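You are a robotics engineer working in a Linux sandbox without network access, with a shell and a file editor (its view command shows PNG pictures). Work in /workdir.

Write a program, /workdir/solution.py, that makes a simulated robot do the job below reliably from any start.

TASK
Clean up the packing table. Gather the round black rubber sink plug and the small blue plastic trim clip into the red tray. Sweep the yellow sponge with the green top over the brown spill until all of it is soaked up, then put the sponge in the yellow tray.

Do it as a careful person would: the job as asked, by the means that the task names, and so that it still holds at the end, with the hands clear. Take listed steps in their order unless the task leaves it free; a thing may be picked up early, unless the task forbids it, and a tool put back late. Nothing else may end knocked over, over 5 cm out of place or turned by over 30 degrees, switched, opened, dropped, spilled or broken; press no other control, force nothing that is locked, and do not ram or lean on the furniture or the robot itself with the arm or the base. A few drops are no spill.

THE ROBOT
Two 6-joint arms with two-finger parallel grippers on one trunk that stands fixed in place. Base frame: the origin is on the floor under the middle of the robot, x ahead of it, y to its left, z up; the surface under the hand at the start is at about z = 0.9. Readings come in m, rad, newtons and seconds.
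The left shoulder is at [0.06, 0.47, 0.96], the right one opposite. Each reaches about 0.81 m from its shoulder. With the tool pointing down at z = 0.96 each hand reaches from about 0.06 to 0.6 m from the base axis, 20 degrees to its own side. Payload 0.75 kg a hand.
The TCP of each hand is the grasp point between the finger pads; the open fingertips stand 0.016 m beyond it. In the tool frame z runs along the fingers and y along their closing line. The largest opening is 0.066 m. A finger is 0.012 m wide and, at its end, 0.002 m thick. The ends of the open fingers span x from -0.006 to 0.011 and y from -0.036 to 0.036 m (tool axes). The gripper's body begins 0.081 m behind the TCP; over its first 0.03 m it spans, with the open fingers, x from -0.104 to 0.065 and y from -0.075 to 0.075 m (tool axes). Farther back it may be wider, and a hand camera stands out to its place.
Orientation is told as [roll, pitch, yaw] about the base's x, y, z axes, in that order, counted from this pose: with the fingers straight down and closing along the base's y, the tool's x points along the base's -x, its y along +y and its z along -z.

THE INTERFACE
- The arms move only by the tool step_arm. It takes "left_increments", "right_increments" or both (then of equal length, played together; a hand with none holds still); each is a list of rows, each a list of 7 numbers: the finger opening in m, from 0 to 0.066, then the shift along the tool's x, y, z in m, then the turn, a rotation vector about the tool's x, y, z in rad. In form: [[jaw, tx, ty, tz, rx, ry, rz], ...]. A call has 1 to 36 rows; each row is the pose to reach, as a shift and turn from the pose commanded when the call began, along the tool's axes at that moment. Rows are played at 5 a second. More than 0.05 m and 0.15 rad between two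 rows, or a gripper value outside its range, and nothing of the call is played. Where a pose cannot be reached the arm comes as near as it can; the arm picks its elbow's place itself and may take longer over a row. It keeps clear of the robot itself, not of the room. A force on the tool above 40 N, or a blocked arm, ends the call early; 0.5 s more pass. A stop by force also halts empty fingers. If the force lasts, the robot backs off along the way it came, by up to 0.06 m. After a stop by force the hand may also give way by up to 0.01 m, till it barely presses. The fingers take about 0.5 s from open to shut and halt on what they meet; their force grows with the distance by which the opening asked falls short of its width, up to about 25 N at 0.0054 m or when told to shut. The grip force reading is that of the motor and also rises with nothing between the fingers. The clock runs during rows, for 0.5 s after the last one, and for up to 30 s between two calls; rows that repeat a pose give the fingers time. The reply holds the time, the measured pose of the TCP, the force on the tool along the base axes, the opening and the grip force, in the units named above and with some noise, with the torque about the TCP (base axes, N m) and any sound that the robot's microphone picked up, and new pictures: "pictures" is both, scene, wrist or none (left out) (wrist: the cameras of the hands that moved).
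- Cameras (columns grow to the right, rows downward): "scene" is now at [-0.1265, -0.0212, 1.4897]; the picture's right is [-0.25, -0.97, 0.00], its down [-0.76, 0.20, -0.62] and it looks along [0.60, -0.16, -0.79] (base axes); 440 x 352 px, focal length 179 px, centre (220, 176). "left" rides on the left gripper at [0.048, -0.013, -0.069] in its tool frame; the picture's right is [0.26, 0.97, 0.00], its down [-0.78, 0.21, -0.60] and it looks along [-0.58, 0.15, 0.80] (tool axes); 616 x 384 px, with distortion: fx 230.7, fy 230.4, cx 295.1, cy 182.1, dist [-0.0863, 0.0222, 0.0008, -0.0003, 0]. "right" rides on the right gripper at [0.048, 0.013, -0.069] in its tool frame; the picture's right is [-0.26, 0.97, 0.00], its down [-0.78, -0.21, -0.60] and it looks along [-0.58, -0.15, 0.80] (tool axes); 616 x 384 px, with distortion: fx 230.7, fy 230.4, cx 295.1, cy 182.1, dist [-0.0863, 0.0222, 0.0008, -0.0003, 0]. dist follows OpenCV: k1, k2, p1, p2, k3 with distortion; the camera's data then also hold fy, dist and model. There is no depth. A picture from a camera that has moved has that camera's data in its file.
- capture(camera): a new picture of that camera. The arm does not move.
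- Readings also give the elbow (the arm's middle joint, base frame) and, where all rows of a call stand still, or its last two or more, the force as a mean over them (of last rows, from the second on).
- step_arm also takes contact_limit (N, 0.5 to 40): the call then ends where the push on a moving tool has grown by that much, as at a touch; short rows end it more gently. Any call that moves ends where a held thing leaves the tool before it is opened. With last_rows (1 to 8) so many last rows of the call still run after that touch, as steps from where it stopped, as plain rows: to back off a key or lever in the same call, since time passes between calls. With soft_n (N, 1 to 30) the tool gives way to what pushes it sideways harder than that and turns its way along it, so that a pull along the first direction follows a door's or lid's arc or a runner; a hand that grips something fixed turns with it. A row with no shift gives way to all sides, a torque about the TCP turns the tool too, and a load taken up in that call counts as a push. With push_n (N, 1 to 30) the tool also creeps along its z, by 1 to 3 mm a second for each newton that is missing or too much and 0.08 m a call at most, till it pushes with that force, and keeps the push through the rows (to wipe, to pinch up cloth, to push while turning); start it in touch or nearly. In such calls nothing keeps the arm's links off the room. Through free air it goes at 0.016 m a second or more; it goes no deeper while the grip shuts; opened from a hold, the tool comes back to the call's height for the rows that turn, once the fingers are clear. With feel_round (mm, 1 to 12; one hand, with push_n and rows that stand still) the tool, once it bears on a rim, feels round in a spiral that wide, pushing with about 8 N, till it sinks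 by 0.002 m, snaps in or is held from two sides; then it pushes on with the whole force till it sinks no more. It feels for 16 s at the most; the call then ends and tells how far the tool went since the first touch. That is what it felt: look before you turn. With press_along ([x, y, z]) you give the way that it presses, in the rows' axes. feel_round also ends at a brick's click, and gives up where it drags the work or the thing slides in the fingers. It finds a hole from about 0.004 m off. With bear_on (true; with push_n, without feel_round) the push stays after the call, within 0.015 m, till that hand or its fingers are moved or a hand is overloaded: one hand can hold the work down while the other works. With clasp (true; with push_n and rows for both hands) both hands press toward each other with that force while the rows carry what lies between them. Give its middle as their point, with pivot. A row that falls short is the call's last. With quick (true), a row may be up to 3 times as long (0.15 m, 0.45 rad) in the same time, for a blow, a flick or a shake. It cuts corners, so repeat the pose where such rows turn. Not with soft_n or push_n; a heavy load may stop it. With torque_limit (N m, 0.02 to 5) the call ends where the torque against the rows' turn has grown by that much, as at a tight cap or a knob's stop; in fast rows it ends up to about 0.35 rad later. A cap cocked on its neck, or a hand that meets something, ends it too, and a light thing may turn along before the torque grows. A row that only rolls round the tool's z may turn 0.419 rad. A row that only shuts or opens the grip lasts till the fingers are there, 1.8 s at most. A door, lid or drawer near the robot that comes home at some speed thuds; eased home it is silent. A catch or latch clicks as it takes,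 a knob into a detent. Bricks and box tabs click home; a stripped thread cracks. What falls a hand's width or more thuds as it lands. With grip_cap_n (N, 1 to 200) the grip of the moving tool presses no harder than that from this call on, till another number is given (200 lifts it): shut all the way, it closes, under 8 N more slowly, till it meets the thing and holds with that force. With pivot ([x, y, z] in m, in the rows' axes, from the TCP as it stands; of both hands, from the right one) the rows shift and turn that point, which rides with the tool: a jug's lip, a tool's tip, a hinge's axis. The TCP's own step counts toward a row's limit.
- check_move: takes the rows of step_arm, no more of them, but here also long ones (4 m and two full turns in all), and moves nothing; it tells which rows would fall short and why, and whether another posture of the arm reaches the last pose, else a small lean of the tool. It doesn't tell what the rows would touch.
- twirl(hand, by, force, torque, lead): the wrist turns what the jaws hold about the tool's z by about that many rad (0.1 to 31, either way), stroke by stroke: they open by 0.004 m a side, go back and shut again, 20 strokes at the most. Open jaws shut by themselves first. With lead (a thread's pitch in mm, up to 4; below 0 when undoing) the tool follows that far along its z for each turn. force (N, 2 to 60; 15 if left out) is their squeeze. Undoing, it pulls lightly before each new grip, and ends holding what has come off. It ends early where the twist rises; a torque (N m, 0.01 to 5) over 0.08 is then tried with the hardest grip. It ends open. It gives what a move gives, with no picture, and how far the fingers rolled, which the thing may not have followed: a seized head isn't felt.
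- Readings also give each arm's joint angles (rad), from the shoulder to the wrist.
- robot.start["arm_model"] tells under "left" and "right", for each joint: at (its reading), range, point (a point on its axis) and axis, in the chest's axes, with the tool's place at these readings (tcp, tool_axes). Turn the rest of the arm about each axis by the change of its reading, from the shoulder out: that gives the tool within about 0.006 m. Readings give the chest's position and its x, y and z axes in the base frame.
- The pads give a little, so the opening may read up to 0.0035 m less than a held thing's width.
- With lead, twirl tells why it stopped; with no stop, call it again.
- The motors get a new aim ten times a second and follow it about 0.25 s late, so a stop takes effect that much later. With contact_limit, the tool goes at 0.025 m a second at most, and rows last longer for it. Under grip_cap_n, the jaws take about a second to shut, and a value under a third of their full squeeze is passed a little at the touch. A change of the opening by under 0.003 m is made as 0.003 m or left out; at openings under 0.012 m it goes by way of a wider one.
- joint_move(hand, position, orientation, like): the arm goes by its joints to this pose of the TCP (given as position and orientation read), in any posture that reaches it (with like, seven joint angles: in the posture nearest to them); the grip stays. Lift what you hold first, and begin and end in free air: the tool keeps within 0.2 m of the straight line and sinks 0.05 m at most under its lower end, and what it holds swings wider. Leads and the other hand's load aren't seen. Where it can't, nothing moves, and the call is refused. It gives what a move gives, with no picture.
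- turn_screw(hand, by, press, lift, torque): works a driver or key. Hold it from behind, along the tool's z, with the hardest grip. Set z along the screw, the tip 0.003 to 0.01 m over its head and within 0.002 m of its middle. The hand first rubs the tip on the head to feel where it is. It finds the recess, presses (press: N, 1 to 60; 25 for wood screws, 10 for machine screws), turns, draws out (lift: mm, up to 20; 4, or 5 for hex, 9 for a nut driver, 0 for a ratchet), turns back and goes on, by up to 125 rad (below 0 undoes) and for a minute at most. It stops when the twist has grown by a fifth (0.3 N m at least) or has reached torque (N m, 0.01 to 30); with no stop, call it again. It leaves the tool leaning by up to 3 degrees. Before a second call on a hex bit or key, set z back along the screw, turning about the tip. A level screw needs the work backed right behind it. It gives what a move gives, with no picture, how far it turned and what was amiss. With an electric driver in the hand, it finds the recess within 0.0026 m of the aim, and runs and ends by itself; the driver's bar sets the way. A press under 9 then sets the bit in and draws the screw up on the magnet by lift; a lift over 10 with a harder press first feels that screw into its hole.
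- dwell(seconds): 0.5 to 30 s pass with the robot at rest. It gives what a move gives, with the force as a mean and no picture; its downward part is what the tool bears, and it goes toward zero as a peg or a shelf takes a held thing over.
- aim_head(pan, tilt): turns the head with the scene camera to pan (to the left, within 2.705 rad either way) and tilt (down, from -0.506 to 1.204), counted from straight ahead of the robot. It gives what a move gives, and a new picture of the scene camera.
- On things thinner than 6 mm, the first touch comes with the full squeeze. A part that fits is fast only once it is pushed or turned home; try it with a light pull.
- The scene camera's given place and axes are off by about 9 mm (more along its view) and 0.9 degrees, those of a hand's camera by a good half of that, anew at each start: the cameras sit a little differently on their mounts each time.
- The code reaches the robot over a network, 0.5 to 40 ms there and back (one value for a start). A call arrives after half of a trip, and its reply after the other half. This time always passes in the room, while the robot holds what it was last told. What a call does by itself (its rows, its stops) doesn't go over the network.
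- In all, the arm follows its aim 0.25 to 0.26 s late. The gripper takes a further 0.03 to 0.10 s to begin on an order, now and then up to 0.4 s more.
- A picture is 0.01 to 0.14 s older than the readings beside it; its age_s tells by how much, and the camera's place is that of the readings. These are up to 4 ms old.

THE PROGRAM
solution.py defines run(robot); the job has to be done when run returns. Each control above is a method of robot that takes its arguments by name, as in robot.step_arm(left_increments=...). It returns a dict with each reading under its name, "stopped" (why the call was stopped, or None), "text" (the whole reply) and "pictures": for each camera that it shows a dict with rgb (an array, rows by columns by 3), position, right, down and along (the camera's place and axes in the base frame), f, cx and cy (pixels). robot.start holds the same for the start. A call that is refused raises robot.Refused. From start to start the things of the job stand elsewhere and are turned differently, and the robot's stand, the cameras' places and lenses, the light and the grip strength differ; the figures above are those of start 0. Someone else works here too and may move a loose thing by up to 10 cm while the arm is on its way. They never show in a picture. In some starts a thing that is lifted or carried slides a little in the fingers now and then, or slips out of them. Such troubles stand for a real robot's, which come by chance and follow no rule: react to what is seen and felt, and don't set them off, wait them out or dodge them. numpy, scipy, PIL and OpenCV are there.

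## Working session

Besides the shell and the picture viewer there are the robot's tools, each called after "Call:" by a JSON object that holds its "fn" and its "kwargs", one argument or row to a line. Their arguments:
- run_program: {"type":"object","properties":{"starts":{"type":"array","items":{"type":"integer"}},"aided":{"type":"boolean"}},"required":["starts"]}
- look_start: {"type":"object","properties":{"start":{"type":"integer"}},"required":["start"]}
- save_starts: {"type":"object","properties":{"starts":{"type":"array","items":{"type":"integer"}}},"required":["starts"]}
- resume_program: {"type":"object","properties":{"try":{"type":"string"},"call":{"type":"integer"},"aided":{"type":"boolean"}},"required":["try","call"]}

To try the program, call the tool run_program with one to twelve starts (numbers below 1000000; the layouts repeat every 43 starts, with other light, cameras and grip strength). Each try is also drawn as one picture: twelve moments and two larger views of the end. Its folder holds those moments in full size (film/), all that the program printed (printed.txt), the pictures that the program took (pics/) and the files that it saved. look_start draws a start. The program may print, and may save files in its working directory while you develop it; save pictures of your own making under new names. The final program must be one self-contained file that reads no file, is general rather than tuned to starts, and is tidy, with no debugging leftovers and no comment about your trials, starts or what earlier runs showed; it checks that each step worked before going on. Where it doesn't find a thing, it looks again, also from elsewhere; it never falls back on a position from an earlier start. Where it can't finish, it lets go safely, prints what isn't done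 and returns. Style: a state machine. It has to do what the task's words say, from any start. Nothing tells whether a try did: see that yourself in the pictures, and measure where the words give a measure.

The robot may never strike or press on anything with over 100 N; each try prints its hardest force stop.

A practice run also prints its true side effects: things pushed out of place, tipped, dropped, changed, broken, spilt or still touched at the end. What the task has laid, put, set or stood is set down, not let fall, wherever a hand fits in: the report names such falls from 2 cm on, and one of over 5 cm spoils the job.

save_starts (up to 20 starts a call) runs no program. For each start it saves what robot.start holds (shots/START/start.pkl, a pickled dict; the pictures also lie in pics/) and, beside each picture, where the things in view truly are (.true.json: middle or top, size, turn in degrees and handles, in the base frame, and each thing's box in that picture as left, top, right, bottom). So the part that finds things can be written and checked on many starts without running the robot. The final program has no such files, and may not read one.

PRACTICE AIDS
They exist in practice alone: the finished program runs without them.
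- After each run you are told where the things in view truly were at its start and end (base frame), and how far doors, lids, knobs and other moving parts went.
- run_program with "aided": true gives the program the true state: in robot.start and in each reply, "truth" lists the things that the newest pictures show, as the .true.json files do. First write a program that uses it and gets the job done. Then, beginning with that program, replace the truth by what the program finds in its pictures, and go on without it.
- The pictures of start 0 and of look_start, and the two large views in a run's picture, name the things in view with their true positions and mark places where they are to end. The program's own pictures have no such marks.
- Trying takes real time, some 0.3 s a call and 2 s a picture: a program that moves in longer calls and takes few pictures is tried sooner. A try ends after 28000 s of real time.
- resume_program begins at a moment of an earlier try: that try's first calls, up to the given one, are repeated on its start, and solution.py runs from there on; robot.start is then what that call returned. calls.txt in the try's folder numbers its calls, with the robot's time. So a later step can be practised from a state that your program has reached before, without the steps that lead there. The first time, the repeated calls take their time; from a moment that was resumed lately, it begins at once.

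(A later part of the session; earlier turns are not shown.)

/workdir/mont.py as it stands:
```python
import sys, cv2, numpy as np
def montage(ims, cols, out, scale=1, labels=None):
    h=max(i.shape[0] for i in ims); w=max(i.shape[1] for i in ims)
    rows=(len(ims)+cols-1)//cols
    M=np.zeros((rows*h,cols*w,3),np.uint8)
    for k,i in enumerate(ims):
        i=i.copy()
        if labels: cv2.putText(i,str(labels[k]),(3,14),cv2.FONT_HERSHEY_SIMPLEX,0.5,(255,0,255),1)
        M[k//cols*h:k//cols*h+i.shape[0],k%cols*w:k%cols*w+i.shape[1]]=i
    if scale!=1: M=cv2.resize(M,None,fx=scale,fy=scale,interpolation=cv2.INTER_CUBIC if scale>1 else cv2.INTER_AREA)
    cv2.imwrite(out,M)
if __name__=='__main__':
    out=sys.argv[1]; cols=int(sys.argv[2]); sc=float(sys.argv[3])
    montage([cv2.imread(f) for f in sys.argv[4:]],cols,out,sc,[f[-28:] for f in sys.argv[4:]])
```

View /workdir/tmp/b.png

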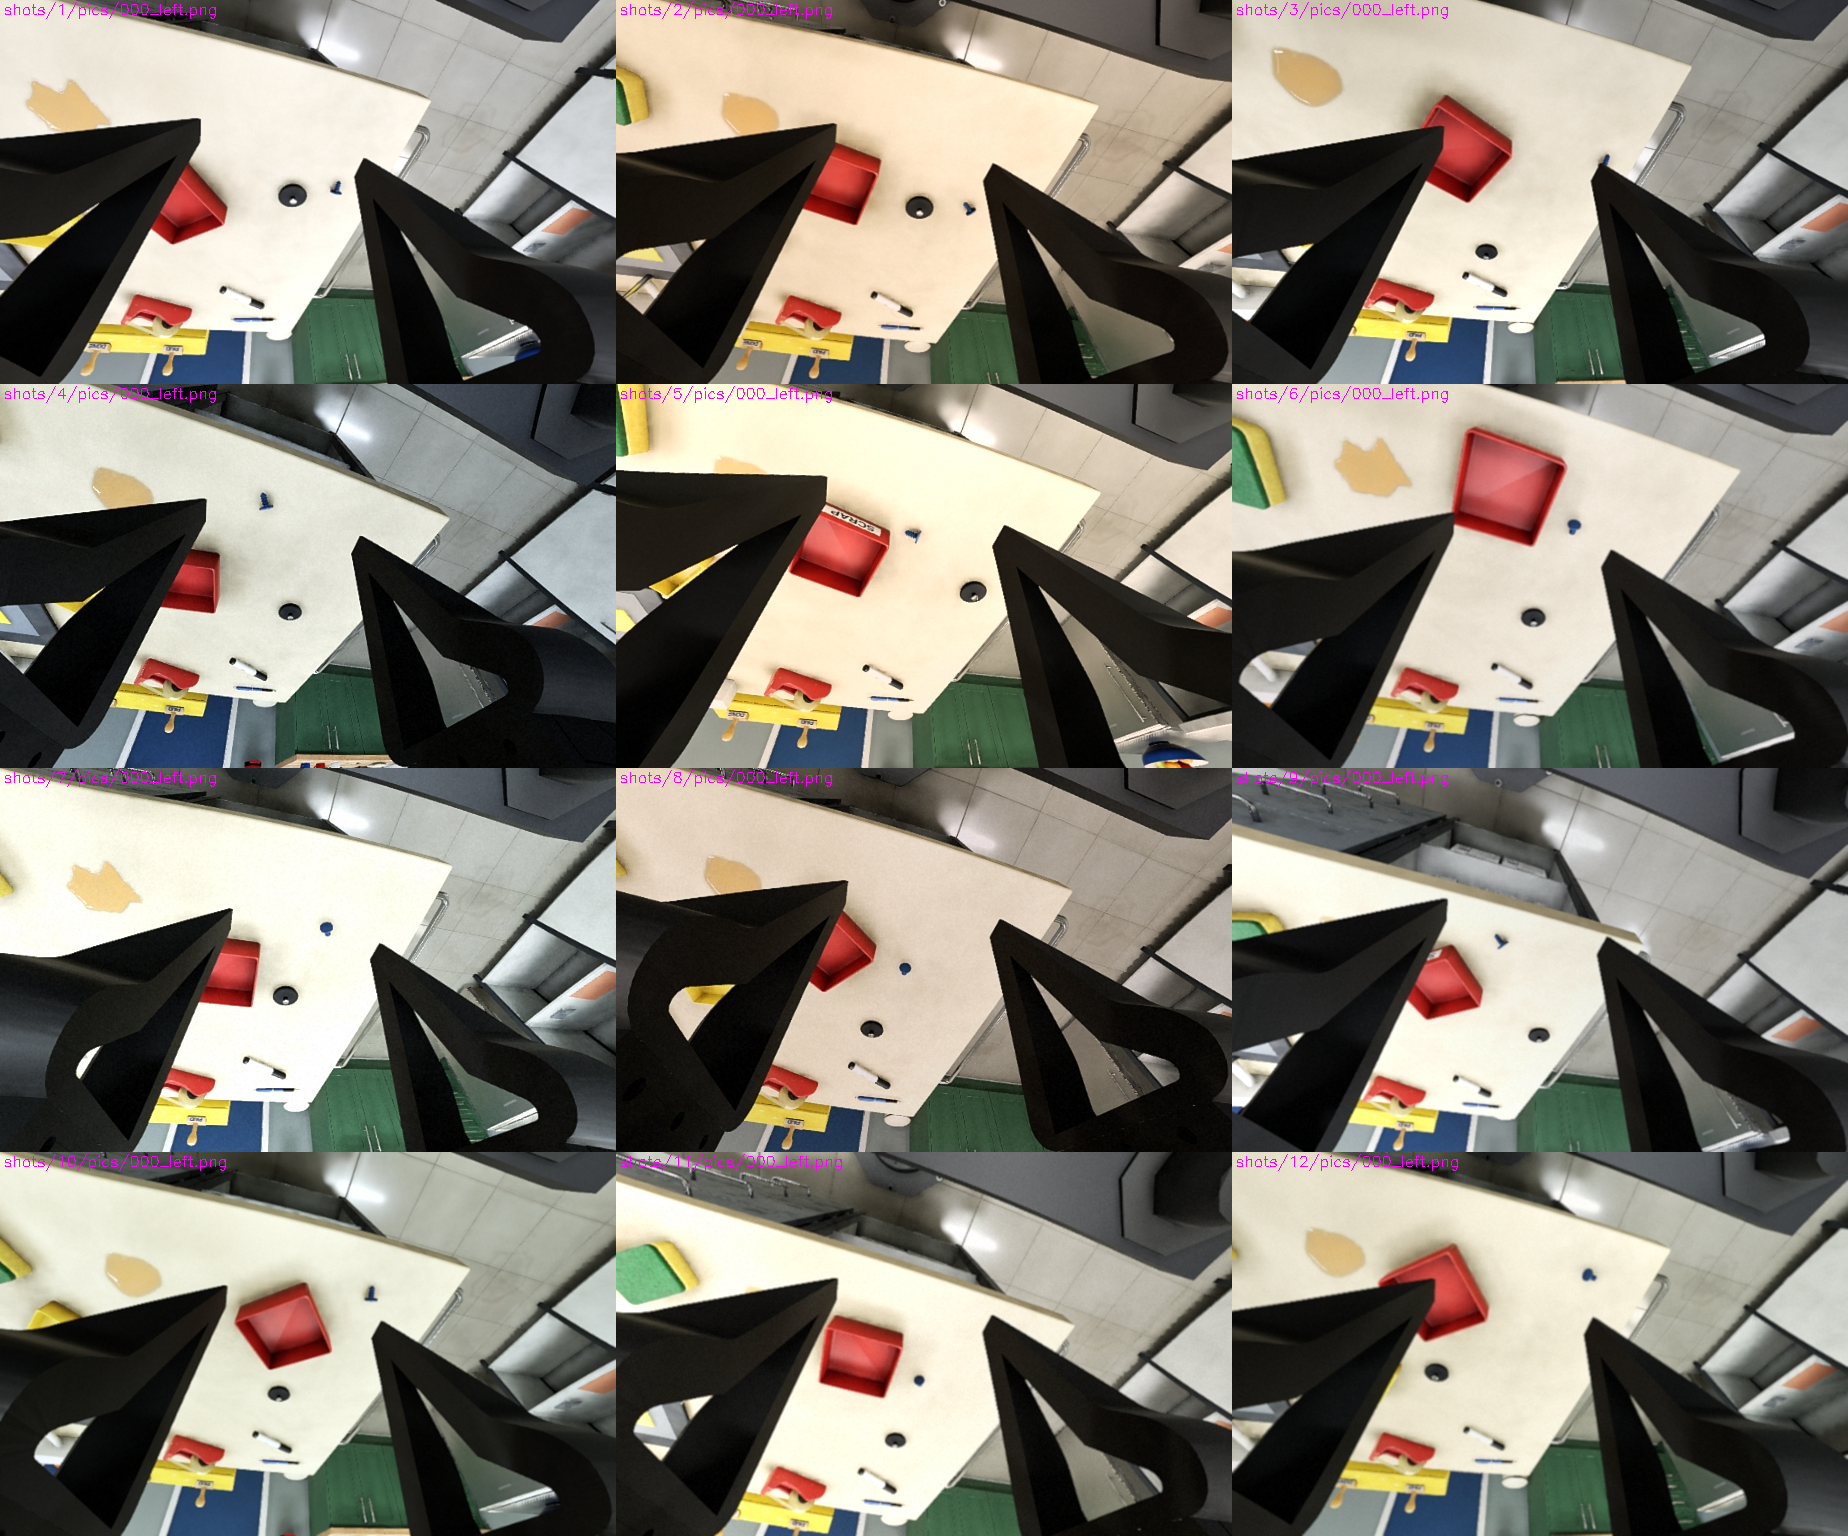

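```bash
cd /workdir; cat > geo.py <<'E'
import numpy as np
from scipy.spatial.transform import Rotation as Rot
R0=np.diag([-1.,1.,-1.])
def Rof(rpy): return Rot.from_euler('xyz',rpy).as_matrix()@R0
def camR(p): return np.column_stack([p['right'],p['down'],p['along']])
E
python3 -c "
import json,pickle,numpy as np
from geo import *
np.set_printoptions(precision=4,suppress=True,linewidth=200)
for i in range(20):
    s=pickle.load(open(f'shots/{i}/start.pkl','rb'))
    o=[]
    for h in ['left','right']:
        R=Rof(s[h+'_orientation']);p=s['pictures'][h]
        o+=[R.T@(p['position']-s[h+'_position']), R.T@p['along'],p['f'],p['cx'],p['cy']]
    print(i,*o)
print(s['pictures']['left']['dist'], s['pictures']['scene'].keys())
"
python3 -c "
import cv2,numpy as np
from mont import montage
ims=[]
for i,(x,y) in [(6,(100,70)),(6,(220,80)),(2,(60,100)),(8,(180,110)),(17,(100,90)),(15,(100,50))]:
    im=cv2.imread(f'shots/{i}/pics/000_scene.png')[y:y+130,x:x+130]
    im=(255*(im/255.)**0.55).astype(np.uint8)
    ims.append(cv2.resize(im,None,fx=4,fy=4,interpolation=cv2.INTER_CUBIC))
montage(ims,3,'tmp/a.png')
"
```

```text
0 [ 0.0477 -0.0128 -0.0695] [-0.5772  0.1525  0.8022] 230.7 295.1 182.1 [ 0.0479  0.0121 -0.0696] [-0.5768 -0.1516  0.8027] 230.7 295.1 182.1
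1 [ 0.048  -0.0127 -0.0694] [-0.5763  0.155   0.8024] 230.7 295.1 182.1 [ 0.0482  0.0128 -0.0698] [-0.5756 -0.1514  0.8036] 230.7 295.1 182.1
2 [ 0.0478 -0.0126 -0.0693] [-0.578   0.1527  0.8016] 230.7 295.1 182.1 [ 0.0474  0.0129 -0.0699] [-0.5767 -0.1534  0.8023] 230.7 295.1 182.1
3 [ 0.0478 -0.0128 -0.0693] [-0.5776  0.1524  0.8019] 230.7 295.1 182.1 [ 0.0481  0.0125 -0.0698] [-0.5769 -0.1555  0.802 ] 230.7 295.1 182.1
4 [ 0.0476 -0.0129 -0.0697] [-0.5757  0.155   0.8028] 230.7 295.1 182.1 [ 0.0479  0.0125 -0.0695] [-0.5772 -0.151   0.8026] 230.7 295.1 182.1
5 [ 0.0481 -0.0127 -0.0695] [-0.5766  0.1526  0.8026] 230.7 295.1 182.1 [ 0.0476  0.0135 -0.0697] [-0.5754 -0.1537  0.8032] 230.7 295.1 182.1
6 [ 0.0481 -0.0128 -0.0696] [-0.576   0.1546  0.8028] 230.7 295.1 182.1 [ 0.0483  0.0131 -0.0695] [-0.5764 -0.1524  0.8029] 230.7 295.1 182.1
7 [ 0.0479 -0.0128 -0.0694] [-0.5762  0.153   0.8028] 230.7 295.1 182.1 [ 0.048   0.0124 -0.0697] [-0.5759 -0.1521  0.8032] 230.7 295.1 182.1
8 [ 0.0477 -0.0125 -0.0695] [-0.577   0.1539  0.8021] 230.7 295.1 182.1 [ 0.0473  0.013  -0.0698] [-0.5775 -0.1504  0.8024] 230.7 295.1 182.1
9 [ 0.0478 -0.0125 -0.0694] [-0.5754  0.1523  0.8035] 230.7 295.1 182.1 [ 0.0471  0.0128 -0.0698] [-0.5746 -0.1542  0.8039] 230.7 295.1 182.1
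10 [ 0.0476 -0.0127 -0.0692] [-0.5761  0.1539  0.8028] 230.7 295.1 182.1 [ 0.0476  0.0123 -0.0697] [-0.5757 -0.1529  0.8033] 230.7 295.1 182.1
11 [ 0.0478 -0.0127 -0.0694] [-0.5769  0.1511  0.8027] 230.7 295.1 182.1 [ 0.0479  0.0134 -0.0697] [-0.5781 -0.1548  0.8011] 230.7 295.1 182.1
12 [ 0.0477 -0.0129 -0.0693] [-0.5763  0.1513  0.8031] 230.7 295.1 182.1 [ 0.0478  0.0123 -0.0697] [-0.577  -0.154   0.8022] 230.7 295.1 182.1
13 [ 0.048  -0.0127 -0.0693] [-0.5767  0.154   0.8023] 230.7 295.1 182.1 [ 0.0478  0.0132 -0.0696] [-0.578  -0.1526  0.8017] 230.7 295.1 182.1
14 [ 0.0475 -0.0126 -0.0697] [-0.5776  0.1524  0.8019] 230.7 295.1 182.1 [ 0.0482  0.0129 -0.0699] [-0.5773 -0.1522  0.8022] 230.7 295.1 182.1
15 [ 0.0477 -0.0129 -0.0693] [-0.5768  0.1534  0.8024] 230.7 295.1 182.1 [ 0.0413  0.0104 -0.0604] [-0.5763 -0.1517  0.8031] 230.7 295.1 182.1
16 [ 0.0477 -0.0127 -0.0695] [-0.5766  0.1523  0.8027] 230.7 295.1 182.1 [ 0.0473  0.0128 -0.0698] [-0.5764 -0.1542  0.8025] 230.7 295.1 182.1
17 [ 0.0476 -0.0126 -0.0692] [-0.5766  0.1527  0.8027] 230.7 295.1 182.1 [ 0.0478  0.0125 -0.0694] [-0.5762 -0.1523  0.8031] 230.7 295.1 182.1
18 [ 0.0478 -0.0127 -0.0695] [-0.5764  0.1505  0.8032] 230.7 295.1 182.1 [ 0.0481  0.0122 -0.07  ] [-0.5758 -0.1548  0.8029] 230.7 295.1 182.1
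19 [ 0.0476 -0.0125 -0.0695] [-0.5792  0.152   0.8009] 230.7 295.1 182.1 [ 0.0455  0.0121 -0.0678] [-0.5776 -0.1535  0.8017] 230.7 295.1 182.1
[-0.0863  0.0222  0.0008 -0.0003  0.    ] dict_keys(['position', 'right', 'down', 'along', 'f', 'cx', 'cy', 'age_s', 'rgb'])
```

View /workdir/tmp/a.png

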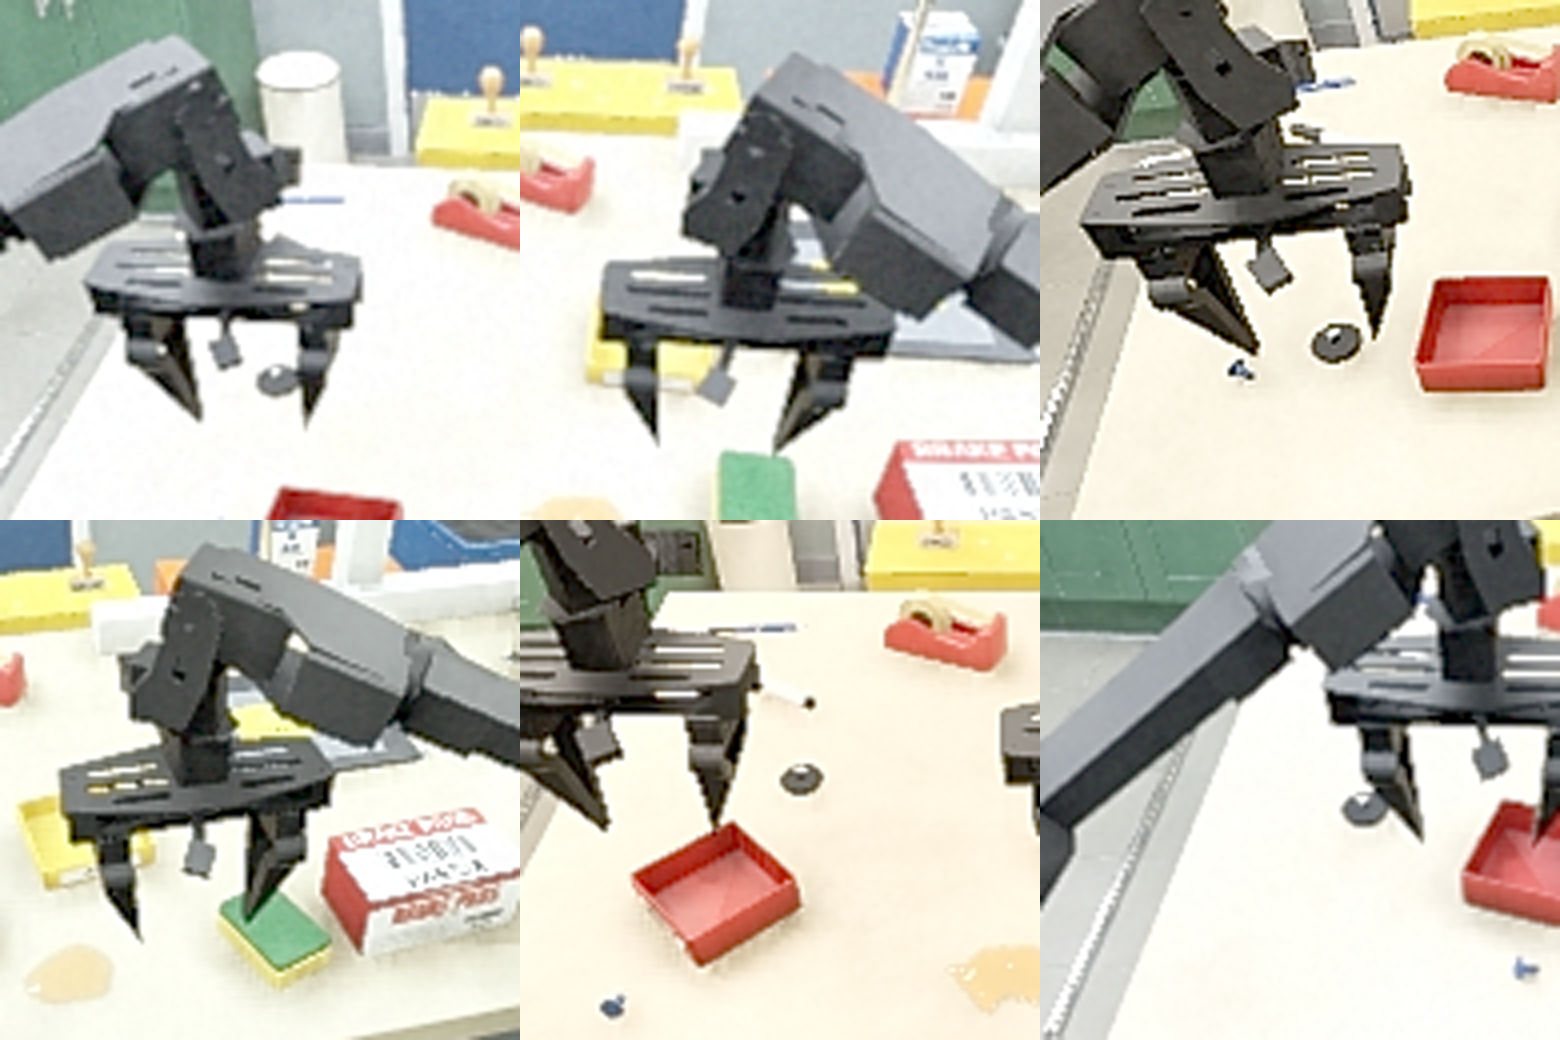

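```bash
cd /workdir; mkdir -p dev; cat > dev/base0.py <<'E'
import numpy as np, pickle, cv2
from scipy.spatial.transform import Rotation as Rot
np.set_printoptions(precision=4,suppress=True,linewidth=200)
R0=np.diag([-1.,1.,-1.])
def Rof(rpy): return Rot.from_euler('xyz',rpy).as_matrix()@R0
def rpy_of(R): return Rot.from_matrix(R@R0).as_euler('xyz')
def pose_R(yaw=0,tilt=0,roll=0): return Rof([roll,-tilt,yaw])
LOG=[]
class Arm:
    def __init__(s,robot,side):
        s.robot=robot; s.side=side; s.jaw=0.066
        s.read(robot.start); s.pc=s.p.copy(); s.Rc=s.R.copy()
    def read(s,r):
        s.r=r; s.p=np.array(r[s.side+'_position']); s.R=Rof(r[s.side+'_orientation'])
        s.f=np.array(r[s.side+'_force']); s.w=r[s.side+'_grip_width']
    def go(s,p=None,R=None,jaw=None,step=0.03,hold=1,tag='',**kw):
        p=s.pc if p is None else np.array(p,float); R=s.Rc if R is None else R
        if jaw is not None: s.jaw=jaw
        t=s.Rc.T@(p-s.pc); rv=Rot.from_matrix(s.Rc.T@R).as_rotvec()
        n=int(max(1,np.ceil(np.linalg.norm(t)/step),np.ceil(np.linalg.norm(rv)/0.12)))
        rows=[[s.jaw,*(t*k/n),*(rv*k/n)] for k in range(1,n+1)]
        rows+=[rows[-1]]*hold
        r=s.robot.step_arm(**{s.side+'_increments':[[float(x) for x in w] for w in rows]},**kw)
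        s.read(r); s.pc=p.copy(); s.Rc=R.copy()
        e=Rot.from_matrix(s.R@s.Rc.T).as_rotvec()
        print(f"{tag} {s.side} t={r['t']:.1f} cmd={s.pc} err={(s.p-s.pc)*1000} rot={np.degrees(e).round(2)} F={s.f} w={s.w} ff={r[s.side+'_finger_force']} stop={r['stopped']}")
        LOG.append(dict(tag=tag,side=s.side,pc=s.pc,Rc=s.Rc,r=dict(r)))
        return r
def dump():
    pickle.dump(LOG,open('log.pkl','wb'))
E
cat dev/base0.py > solution.py; cat >> solution.py <<'E'
def run(robot):
    L=Arm(robot,'left'); Rr=Arm(robot,'right')
    LOG.append(dict(tag='start',r=dict(robot.start)))
    print(robot.start.get('truth'))
    for j in (0.05,0.035,0.02,0.0,0.066):
        r=L.go(jaw=j,hold=2,pictures='wrist',tag='jaw')
    print(r['text'])
    for p,R in [((0.35,0.25,1.10),pose_R()),((0.40,0.30,1.05),pose_R()),((0.42,0.30,0.98),pose_R()),((0.42,0.25,0.98),pose_R(-0.5)),((0.45,0.25,1.0),pose_R(-0.5,0.5)),((0.42,0.3,1.0),pose_R(-1.4,0.)),((0.42,0.3,1.0),pose_R(0.8,0.)),((0.35,0.3,1.0),pose_R(0,0.))]:
        L.go(p,R,pictures='wrist',tag='pose')
    for k in range(6): L.go(L.pc+[0,0.001,0],tag='y+1')
    for k in range(8): L.go(L.pc+[0,-0.002,0],tag='y-2')
    for k in range(6): L.go(L.pc+[0.002,0,0],tag='x+2')
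    for k in range(6): L.go(L.pc+[0,0,0.002],tag='z+2')
    L.go((0.35,0.3,0.95),tag='low',hold=3,pictures='wrist')
    for k in range(14):
        L.go(L.pc+[0,0,-0.004],tag='down',hold=2)
        if L.f[2]>25: break
    L.go(tag='touch',pictures='wrist')
    L.go((0.35,0.3,0.96),tag='up',hold=3)
    r=L.go((0.35,0.3,0.89),tag='contact',step=0.005,contact_limit=4,pictures='wrist')
    print(r['text'])
    r=robot.step_arm(left_increments=[[0.066,0,0,0,0,0,0]]*3); print(r['text'])
    r=robot.step_arm(left_increments=[[0.066,0,0,-0.03,0,0,0]]*3); print(r['text'])
    dump()
E
```

```text
(no output)
```

Call:
{"fn": "run_program", "kwargs": {
  "starts": [1],
  "aided": true
}}

```text
start 1: the program ran to its end; ended at 68 s after 57 calls; force stops 0; side effects: none; picture: runs/002_start1/film.png
truly, at the start (base frame, m): trim clip middle [0.464, 0.32, 0.909], turned -179.0 degrees; parts tray middle [0.539, 0.078, 0.92], turned 39.0 degrees; sink plug middle [0.496, 0.253, 0.91], turned -90.0 degrees; sponge middle [0.421, -0.244, 0.916]; parts tray middle [0.622, -0.154, 0.915], turned -99.0 degrees; brake pad box middle [0.43, -0.4, 0.937], turned -86.0 degrees
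truly, at the end (base frame, m): trim clip middle [0.464, 0.32, 0.909], turned -179.0 degrees; parts tray middle [0.539, 0.078, 0.92], turned 39.0 degrees; sink plug middle [0.496, 0.253, 0.91], turned -90.0 degrees; sponge middle [0.421, -0.244, 0.916]; parts tray middle [0.622, -0.154, 0.915], turned -99.0 degrees; brake pad box middle [0.43, -0.4, 0.937], turned -86.0 degrees
left_joint angles: [0.529, 0.003, 0.0, 1.943, 0.007, 1.21, 0.525]
left_elbow: [0.1121, 0.4402, 1.26]
right_position: [0.2791, -0.0805, 1.1255]
right_orientation: [-0.012, 0.003, 0.004]
right_force: [-0.1, 0.5, 0.2]
right_torque: [-0.03, 0.0, -0.03]
right_grip_width: 0.0659
right_finger_force: 0.0
right_joint angles: [1.059, 0.398, 0.0, 0.792, -0.003, 1.965, 1.054]
right_elbow: [0.1439, -0.321, 1.214]
left joints allow a turn about the tool's z of: [3.491, -2.443]
chest position: [-0.0, -0.0, 0.96]
chest axes: [[1.0, 0.0, 0.0], [0.0, 1.0, 0.0], [0.0, 0.0, 1.0]]
head pan, tilt: [0.157, 0.658]
stopped in row 3 (left hand): the force on the tool changed by as much as was asked; the commanded pose now lies on the row's line, as far along as the tool got
t: 66.7
left_position: [0.3516, 0.2987, 0.9502]
left_orientation: [-0.002, 0.009, 0.0]
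left_force: [9.2, -5.6, 3.1]
left_mean force: [7.25, -4.14, 1.23]
left_torque: [0.12, 0.38, 0.03]
left_grip_width: 0.0659
left_finger_force: 0.0
left_joint angles: [0.529, 0.003, 0.0, 1.943, 0.005, 1.203, 0.525]
left_elbow: [0.1121, 0.4402, 1.26]
right_position: [0.2791, -0.0805, 1.1255]
right_orientation: [-0.012, 0.003, 0.004]
right_force: [1.0, 0.3, 0.6]
right_mean force: [0.15, 0.3, -0.03]
right_torque: [-0.03, 0.03, 0.02]
right_grip_width: 0.0659
right_finger_force: 0.0
right_joint angles: [1.059, 0.398, 0.0, 0.792, -0.003, 1.965, 1.054]
right_elbow: [0.1439, -0.321, 1.214]
left joints allow a turn about the tool's z of: [3.491, -2.443]
chest position: [-0.0, -0.0, 0.96]
chest axes: [[1.0, 0.0, 0.0], [0.0, 1.0, 0.0], [0.0, 0.0, 1.0]]
head pan, tilt: [0.157, 0.658]
t: 67.8
left_position: [0.3475, 0.2995, 0.9718]
left_orientation: [0.009, 0.023, 0.0]
left_force: [1.6, 0.3, -10.3]
left_mean force: [1.75, 0.31, -9.15]
left_torque: [-0.28, -0.27, -0.01]
left_grip_width: 0.0659
left_finger_force: 0.1
left_joint angles: [0.532, -0.023, 0.0, 1.897, 0.005, 1.292, 0.531]
left_elbow: [0.1058, 0.4431, 1.2609]
right_position: [0.2791, -0.0805, 1.1255]
right_orientation: [-0.012, 0.003, 0.004]
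right_force: [0.2, 0.1, -0.4]
right_mean force: [0.04, 0.16, 0.0]
right_torque: [0.04, -0.01, -0.02]
right_grip_width: 0.0659
right_finger_force: 0.1
right_joint angles: [1.059, 0.398, 0.0, 0.792, -0.003, 1.965, 1.054]
right_elbow: [0.1439, -0.321, 1.214]
left joints allow a turn about the tool's z of: [3.491, -2.443]
chest position: [-0.0, -0.0, 0.96]
chest axes: [[1.0, 0.0, 0.0], [0.0, 1.0, 0.0], [0.0, 0.0, 1.0]]
head pan, tilt: [0.157, 0.658]
```

```bash
cd /workdir; ls runs/002_start1 runs/002_start1/pics | head -30; grep -v '^\(left_\|right_\|chest\|head\)' runs/002_start1/printed.txt | cut -c1-260
```

```text
runs/002_start1:
calls.txt
film
film.png
log.pkl
pics
printed.txt
solution.py

runs/002_start1/pics:
000_left.json
000_left.png
000_right.json
000_right.png
000_scene.json
000_scene.png
001_left.json
001_left.png
002_left.json
002_left.png
003_left.json
003_left.png
004_left.json
004_left.png
006_left.json
006_left.png
007_left.json
007_left.png
008_left.json
008_left.png
[{'name': 'trim clip', 'centre': [0.464, 0.32, 0.909], 'size': [0.024, 0.023, 0.019], 'yaw': -179.0, 'tilt': 0, 'foot_top_z': [0.9, 0.919]}, {'name': 'parts tray', 'centre': [0.539, 0.078, 0.92], 'size': [0.11, 0.11, 0.04], 'yaw': 39.0, 'tilt': 0, 'foot_top_z'
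jaw left t=1.4 cmd=[0.3051 0.1817 1.1267] err=[ 0.1 -0.2  0. ] rot=[0. 0. 0.] F=[-1.7  1.3  0.2] w=0.05 ff=0.2 stop=None
jaw left t=2.7 cmd=[0.3051 0.1817 1.1267] err=[ 0.1 -0.2  0. ] rot=[0. 0. 0.] F=[-1.1  1.3 -0.2] w=0.0349 ff=0.2 stop=None
jaw left t=4.0 cmd=[0.3051 0.1817 1.1267] err=[ 0.1 -0.2  0.1] rot=[0. 0. 0.] F=[-0.5  1.7 -0.9] w=0.0202 ff=0.0 stop=None
jaw left t=5.3 cmd=[0.3051 0.1817 1.1267] err=[ 0.1 -0.2  0.1] rot=[0. 0. 0.] F=[ 0.   0.5 -0.6] w=0.0 ff=25.3 stop=None
jaw left t=6.8 cmd=[0.3051 0.1817 1.1267] err=[ 0.1 -0.2  0.1] rot=[0. 0. 0.] F=[-0.9  0.6 -1.3] w=0.0659 ff=0.2 stop=None
t: 6.8
left joints allow a turn about the tool's z of: [3.84, -2.094]
pose left t=8.2 cmd=[0.35 0.25 1.1 ] err=[ 1.6 -1.7 -6.6] rot=[0.69 0.92 0.11] F=[ 13.7 -12.3   8.5] w=0.0659 ff=0.0 stop=None
pose left t=9.5 cmd=[0.4  0.3  1.05] err=[-0.7  0.3  8.2] rot=[-0.46 -0.52  0.11] F=[ 1.2 -1.3  7.3] w=0.0659 ff=0.0 stop=None
pose left t=10.8 cmd=[0.42 0.3  0.98] err=[-0.7 -1.5  4.9] rot=[-0.4  -0.52  0.23] F=[-0.5 -0.1  5.1] w=0.0659 ff=0.0 stop=None
pose left t=12.5 cmd=[0.42 0.25 0.98] err=[-2.5  2.3  0.8] rot=[-0.59 -0.01  0.46] F=[-13.9   8.5  -5.2] w=0.0659 ff=0.0 stop=None
pose left t=14.2 cmd=[0.45 0.25 1.  ] err=[ 1.  -1.5 -8.8] rot=[ 0.28  1.48 -0.07] F=[14.  -9.1  1.7] w=0.0659 ff=0.0 stop=None
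pose left t=16.7 cmd=[0.42 0.3  1.  ] err=[-2.1  0.   1.1] rot=[-0.71  0.05  0.11] F=[-13.    5.1  -5.1] w=0.0659 ff=0.0 stop=None
pose left t=21.2 cmd=[0.42 0.3  1.  ] err=[-1.5  0.2  1.2] rot=[-0.65 -0.09 -0.57] F=[-11.1   5.1  -4.5] w=0.0659 ff=0.0 stop=None
pose left t=23.4 cmd=[0.35 0.3  1.  ] err=[ 2.1 -2.2 -5. ] rot=[0.11 1.03 0.57] F=[12.1 -5.5  1. ] w=0.0659 ff=0.1 stop=None
y+1 left t=24.3 cmd=[0.35  0.301 1.   ] err=[ 0.9 -2.8 -5.6] rot=[0.17 1.2  0.4 ] F=[14.5 -8.4  2.7] w=0.0659 ff=0.0 stop=None
y+1 left t=25.2 cmd=[0.35  0.302 1.   ] err=[ 1.  -3.4 -5.6] rot=[0.23 1.2  0.17] F=[10.3 -5.7 -0.3] w=0.0659 ff=0.2 stop=None
y+1 left t=26.1 cmd=[0.35  0.303 1.   ] err=[ 1.6 -3.2 -5.5] rot=[0.23 1.09 0.17] F=[12.3 -9.2  1.5] w=0.0659 ff=0.1 stop=None
y+1 left t=27.0 cmd=[0.35  0.304 1.   ] err=[ 0.7 -3.  -5.9] rot=[0.23 1.32 0.17] F=[12.9 -8.6  3.1] w=0.0659 ff=0.0 stop=None
y+1 left t=27.9 cmd=[0.35  0.305 1.   ] err=[ 0.  -3.5 -5.5] rot=[0.17 1.2  0.17] F=[12.5 -9.5  3.1] w=0.0659 ff=0.0 stop=None
y+1 left t=28.8 cmd=[0.35  0.306 1.   ] err=[-0.1 -3.9 -5.7] rot=[0.17 1.2  0.17] F=[12.5 -8.4  2.9] w=0.0659 ff=0.0 stop=None
y-2 left t=29.8 cmd=[0.35  0.304 1.   ] err=[-0.1 -1.9 -5.7] rot=[0.17 1.2  0.17] F=[ 7.1 -4.6 -2.3] w=0.0659 ff=0.2 stop=None
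y-2 left t=30.7 cmd=[0.35  0.302 1.   ] err=[-0.3 -0.4 -5.5] rot=[0.17 1.2  0.17] F=[ 2.  -0.2 -4.3] w=0.0659 ff=0.0 stop=None
y-2 left t=31.6 cmd=[0.35 0.3  1.  ] err=[-1.2 -0.1 -5.1] rot=[0.17 1.09 0.17] F=[-2.9  3.  -7. ] w=0.0659 ff=0.1 stop=None
y-2 left t=32.5 cmd=[0.35  0.298 1.   ] err=[-1.4 -0.2 -4.3] rot=[0.11 0.97 0.23] F=[-4.6  4.2 -8. ] w=0.0659 ff=0.0 stop=None
y-2 left t=33.4 cmd=[0.35  0.296 1.   ] err=[-2.2  0.1 -3.9] rot=[0.11 0.92 0.29] F=[-3.9  3.3 -6.8] w=0.0659 ff=0.0 stop=None
y-2 left t=34.3 cmd=[0.35  0.294 1.   ] err=[-1.7  0.9 -2.9] rot=[-0.    0.8   0.29] F=[-5.9  4.1 -6.6] w=0.0659 ff=0.2 stop=None
y-2 left t=35.2 cmd=[0.35  0.292 1.   ] err=[-2.5  0.3 -2.1] rot=[-0.12  0.57  0.17] F=[-7.6  6.  -5.4] w=0.0659 ff=0.1 stop=None
y-2 left t=36.1 cmd=[0.35 0.29 1.  ] err=[-1.5  0.5 -0.1] rot=[-0.34  0.29  0.17] F=[-9.3  7.3 -4.8] w=0.0659 ff=0.0 stop=None
x+2 left t=37.0 cmd=[0.352 0.29  1.   ] err=[-2.3 -0.1  1.3] rot=[-0.4   0.11  0.23] F=[-11.4   7.6  -6.2] w=0.0659 ff=0.0 stop=None
x+2 left t=38.0 cmd=[0.354 0.29  1.   ] err=[-2.7 -1.   1. ] rot=[-0.4   0.11  0.23] F=[-11.9   6.5  -4.9] w=0.0659 ff=0.1 stop=None
x+2 left t=38.9 cmd=[0.356 0.29  1.   ] err=[-3.  -1.1  0.7] rot=[-0.4   0.11  0.23] F=[-12.1   5.8  -5.2] w=0.0659 ff=0.2 stop=None
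x+2 left t=39.8 cmd=[0.358 0.29  1.   ] err=[-3.1 -1.2  1.3] rot=[-0.4  -0.    0.29] F=[-12.    6.2  -5.7] w=0.0659 ff=0.1 stop=None
x+2 left t=40.7 cmd=[0.36 0.29 1.  ] err=[-2.7 -0.5  0.9] rot=[-0.4   0.11  0.29] F=[-13.2   6.5  -5.4] w=0.0659 ff=0.0 stop=None
x+2 left t=41.6 cmd=[0.362 0.29  1.   ] err=[-2.8 -0.7  1.5] rot=[-0.4  -0.    0.29] F=[-12.8   6.1  -6. ] w=0.0659 ff=0.1 stop=None
z+2 left t=42.5 cmd=[0.362 0.29  1.002] err=[-1.8 -0.8  2.3] rot=[-0.4   0.11  0.23] F=[-12.6   5.7  -5. ] w=0.0659 ff=0.0 stop=None
z+2 left t=43.4 cmd=[0.362 0.29  1.004] err=[-2.  0.  1.] rot=[-0.29  0.29  0.17] F=[-9.   5.  -5.9] w=0.0659 ff=0.0 stop=None
z+2 left t=44.3 cmd=[0.362 0.29  1.006] err=[-1.6  0.   0.2] rot=[-0.29  0.23  0.17] F=[-10.1   6.1  -5.2] w=0.0659 ff=0.1 stop=None
z+2 left t=45.2 cmd=[0.362 0.29  1.008] err=[-1.7  0.  -0.4] rot=[-0.17  0.29  0.17] F=[-8.2  5.  -6.6] w=0.0659 ff=0.2 stop=None
z+2 left t=46.1 cmd=[0.362 0.29  1.01 ] err=[-1.5  0.1 -0.2] rot=[-0.17  0.29  0.17] F=[-9.2  4.8 -7.3] w=0.0659 ff=0.1 stop=None
z+2 left t=47.1 cmd=[0.362 0.29  1.012] err=[-1.  -0.2 -0.6] rot=[-0.17  0.29  0.17] F=[-10.3   5.4  -6.6] w=0.0659 ff=0.0 stop=None
low left t=48.8 cmd=[0.35 0.3  0.95] err=[-0.8 -2.3  3. ] rot=[-0.4  -0.    0.17] F=[ 3.3 -2.7  5.6] w=0.0659 ff=0.1 stop=None
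down left t=49.9 cmd=[0.35  0.3   0.946] err=[-0.7 -1.8  4.3] rot=[-0.57 -0.29  0.23] F=[ 0.9 -2.1  6.3] w=0.0659 ff=0.0 stop=None
down left t=51.0 cmd=[0.35  0.3   0.942] err=[ 0.4 -2.5  5.4] rot=[-0.57 -0.29  0.23] F=[ 0.8 -1.   6.8] w=0.0659 ff=0.1 stop=None
down left t=52.1 cmd=[0.35  0.3   0.938] err=[ 0.  -2.3  6.1] rot=[-0.57 -0.29  0.23] F=[ 1.3 -1.4  6.8] w=0.0659 ff=0.1 stop=None
down left t=53.2 cmd=[0.35  0.3   0.934] err=[ 0.2 -2.3  7. ] rot=[-0.57 -0.29  0.23] F=[ 1.2 -0.7  7.5] w=0.0659 ff=0.0 stop=None
down left t=54.3 cmd=[0.35 0.3  0.93] err=[-0.2 -2.1  6.9] rot=[-0.57 -0.29  0.23] F=[ 0.5 -1.6  5.4] w=0.0659 ff=0.0 stop=None
down left t=55.5 cmd=[0.35  0.3   0.926] err=[ 0.3 -2.3  7.4] rot=[-0.57 -0.29  0.23] F=[ 1.7 -0.5  7.5] w=0.0659 ff=0.1 stop=None
down left t=56.6 cmd=[0.35  0.3   0.922] err=[ 0.  -2.3  7.1] rot=[-0.57 -0.29  0.23] F=[ 0.9 -2.1  7. ] w=0.0659 ff=0.0 stop=None
down left t=57.7 cmd=[0.35  0.3   0.918] err=[ 0.4 -2.3  6.9] rot=[-0.57 -0.29  0.23] F=[ 1.1 -0.2  7.5] w=0.0659 ff=0.1 stop=None
down left t=58.8 cmd=[0.35  0.3   0.914] err=[ 0.9 -2.6  6.7] rot=[-0.63 -0.4   0.17] F=[ 0.6 -0.7  6.5] w=0.0659 ff=0.1 stop=None
down left t=59.9 cmd=[0.35 0.3  0.91] err=[ 1.1 -3.   8.8] rot=[-0.69 -0.52  0.11] F=[ 0.3  0.2 13.9] w=0.0655 ff=0.0 stop=None
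down left t=61.0 cmd=[0.35  0.3   0.906] err=[ 1.4 -3.2 12.6] rot=[-0.92 -0.8  -0.29] F=[ 0.5  0.2 23.6] w=0.0652 ff=0.1 stop=None
down left t=62.1 cmd=[0.35  0.3   0.902] err=[ 1.8 -3.5 16.3] rot=[-1.09 -0.97 -0.7 ] F=[-2.   2.3 31.9] w=0.0644 ff=0.0 stop=None
touch left t=63.0 cmd=[0.35  0.3   0.902] err=[ 1.8 -3.4 16.3] rot=[-1.1  -1.08 -0.7 ] F=[-1.8  4.3 30.7] w=0.0644 ff=0.1 stop=None
up left t=64.5 cmd=[0.35 0.3  0.96] err=[-1.2 -0.3 -8.1] rot=[0.4  1.38 0.11] F=[ 2.2 -2.6 -7.8] w=0.0659 ff=0.0 stop=None
contact left t=65.6 cmd=[0.35 0.3  0.89] err=[ 0.3 -0.9 60.4] rot=[ 0.11  0.8  -0.  ] F=[ 1.5 -1.  -2.4] w=0.0659 ff=0.0 stop=stopped in row 3 (left hand): the force on the tool changed by as much as was asked; the commanded pose now lies on the row's line, as
t: 65.6
left joints allow a turn about the tool's z of: [3.491, -2.443]
stopped in row 3 (left hand): the force on the tool changed by as much as was asked; the commanded pose now lies on the row's line, as far along as the tool got
t: 66.7
left joints allow a turn about the tool's z of: [3.491, -2.443]
t: 67.8
left joints allow a turn about the tool's z of: [3.491, -2.443]
```

```bash
cd /workdir; ls runs/002_start1/pics/*.png; python3 mont.py tmp/b.png 3 1 $(ls runs/002_start1/pics/*left.png | head -15)
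```

```text
runs/002_start1/pics/000_left.png
runs/002_start1/pics/000_right.png
runs/002_start1/pics/000_scene.png
runs/002_start1/pics/001_left.png
runs/002_start1/pics/002_left.png
runs/002_start1/pics/003_left.png
runs/002_start1/pics/004_left.png
runs/002_start1/pics/006_left.png
runs/002_start1/pics/007_left.png
runs/002_start1/pics/008_left.png
runs/002_start1/pics/009_left.png
runs/002_start1/pics/011_left.png
runs/002_start1/pics/012_left.png
runs/002_start1/pics/013_left.png
runs/002_start1/pics/015_left.png
runs/002_start1/pics/016_left.png
runs/002_start1/pics/048_left.png
runs/002_start1/pics/064_left.png
runs/002_start1/pics/066_left.png
```

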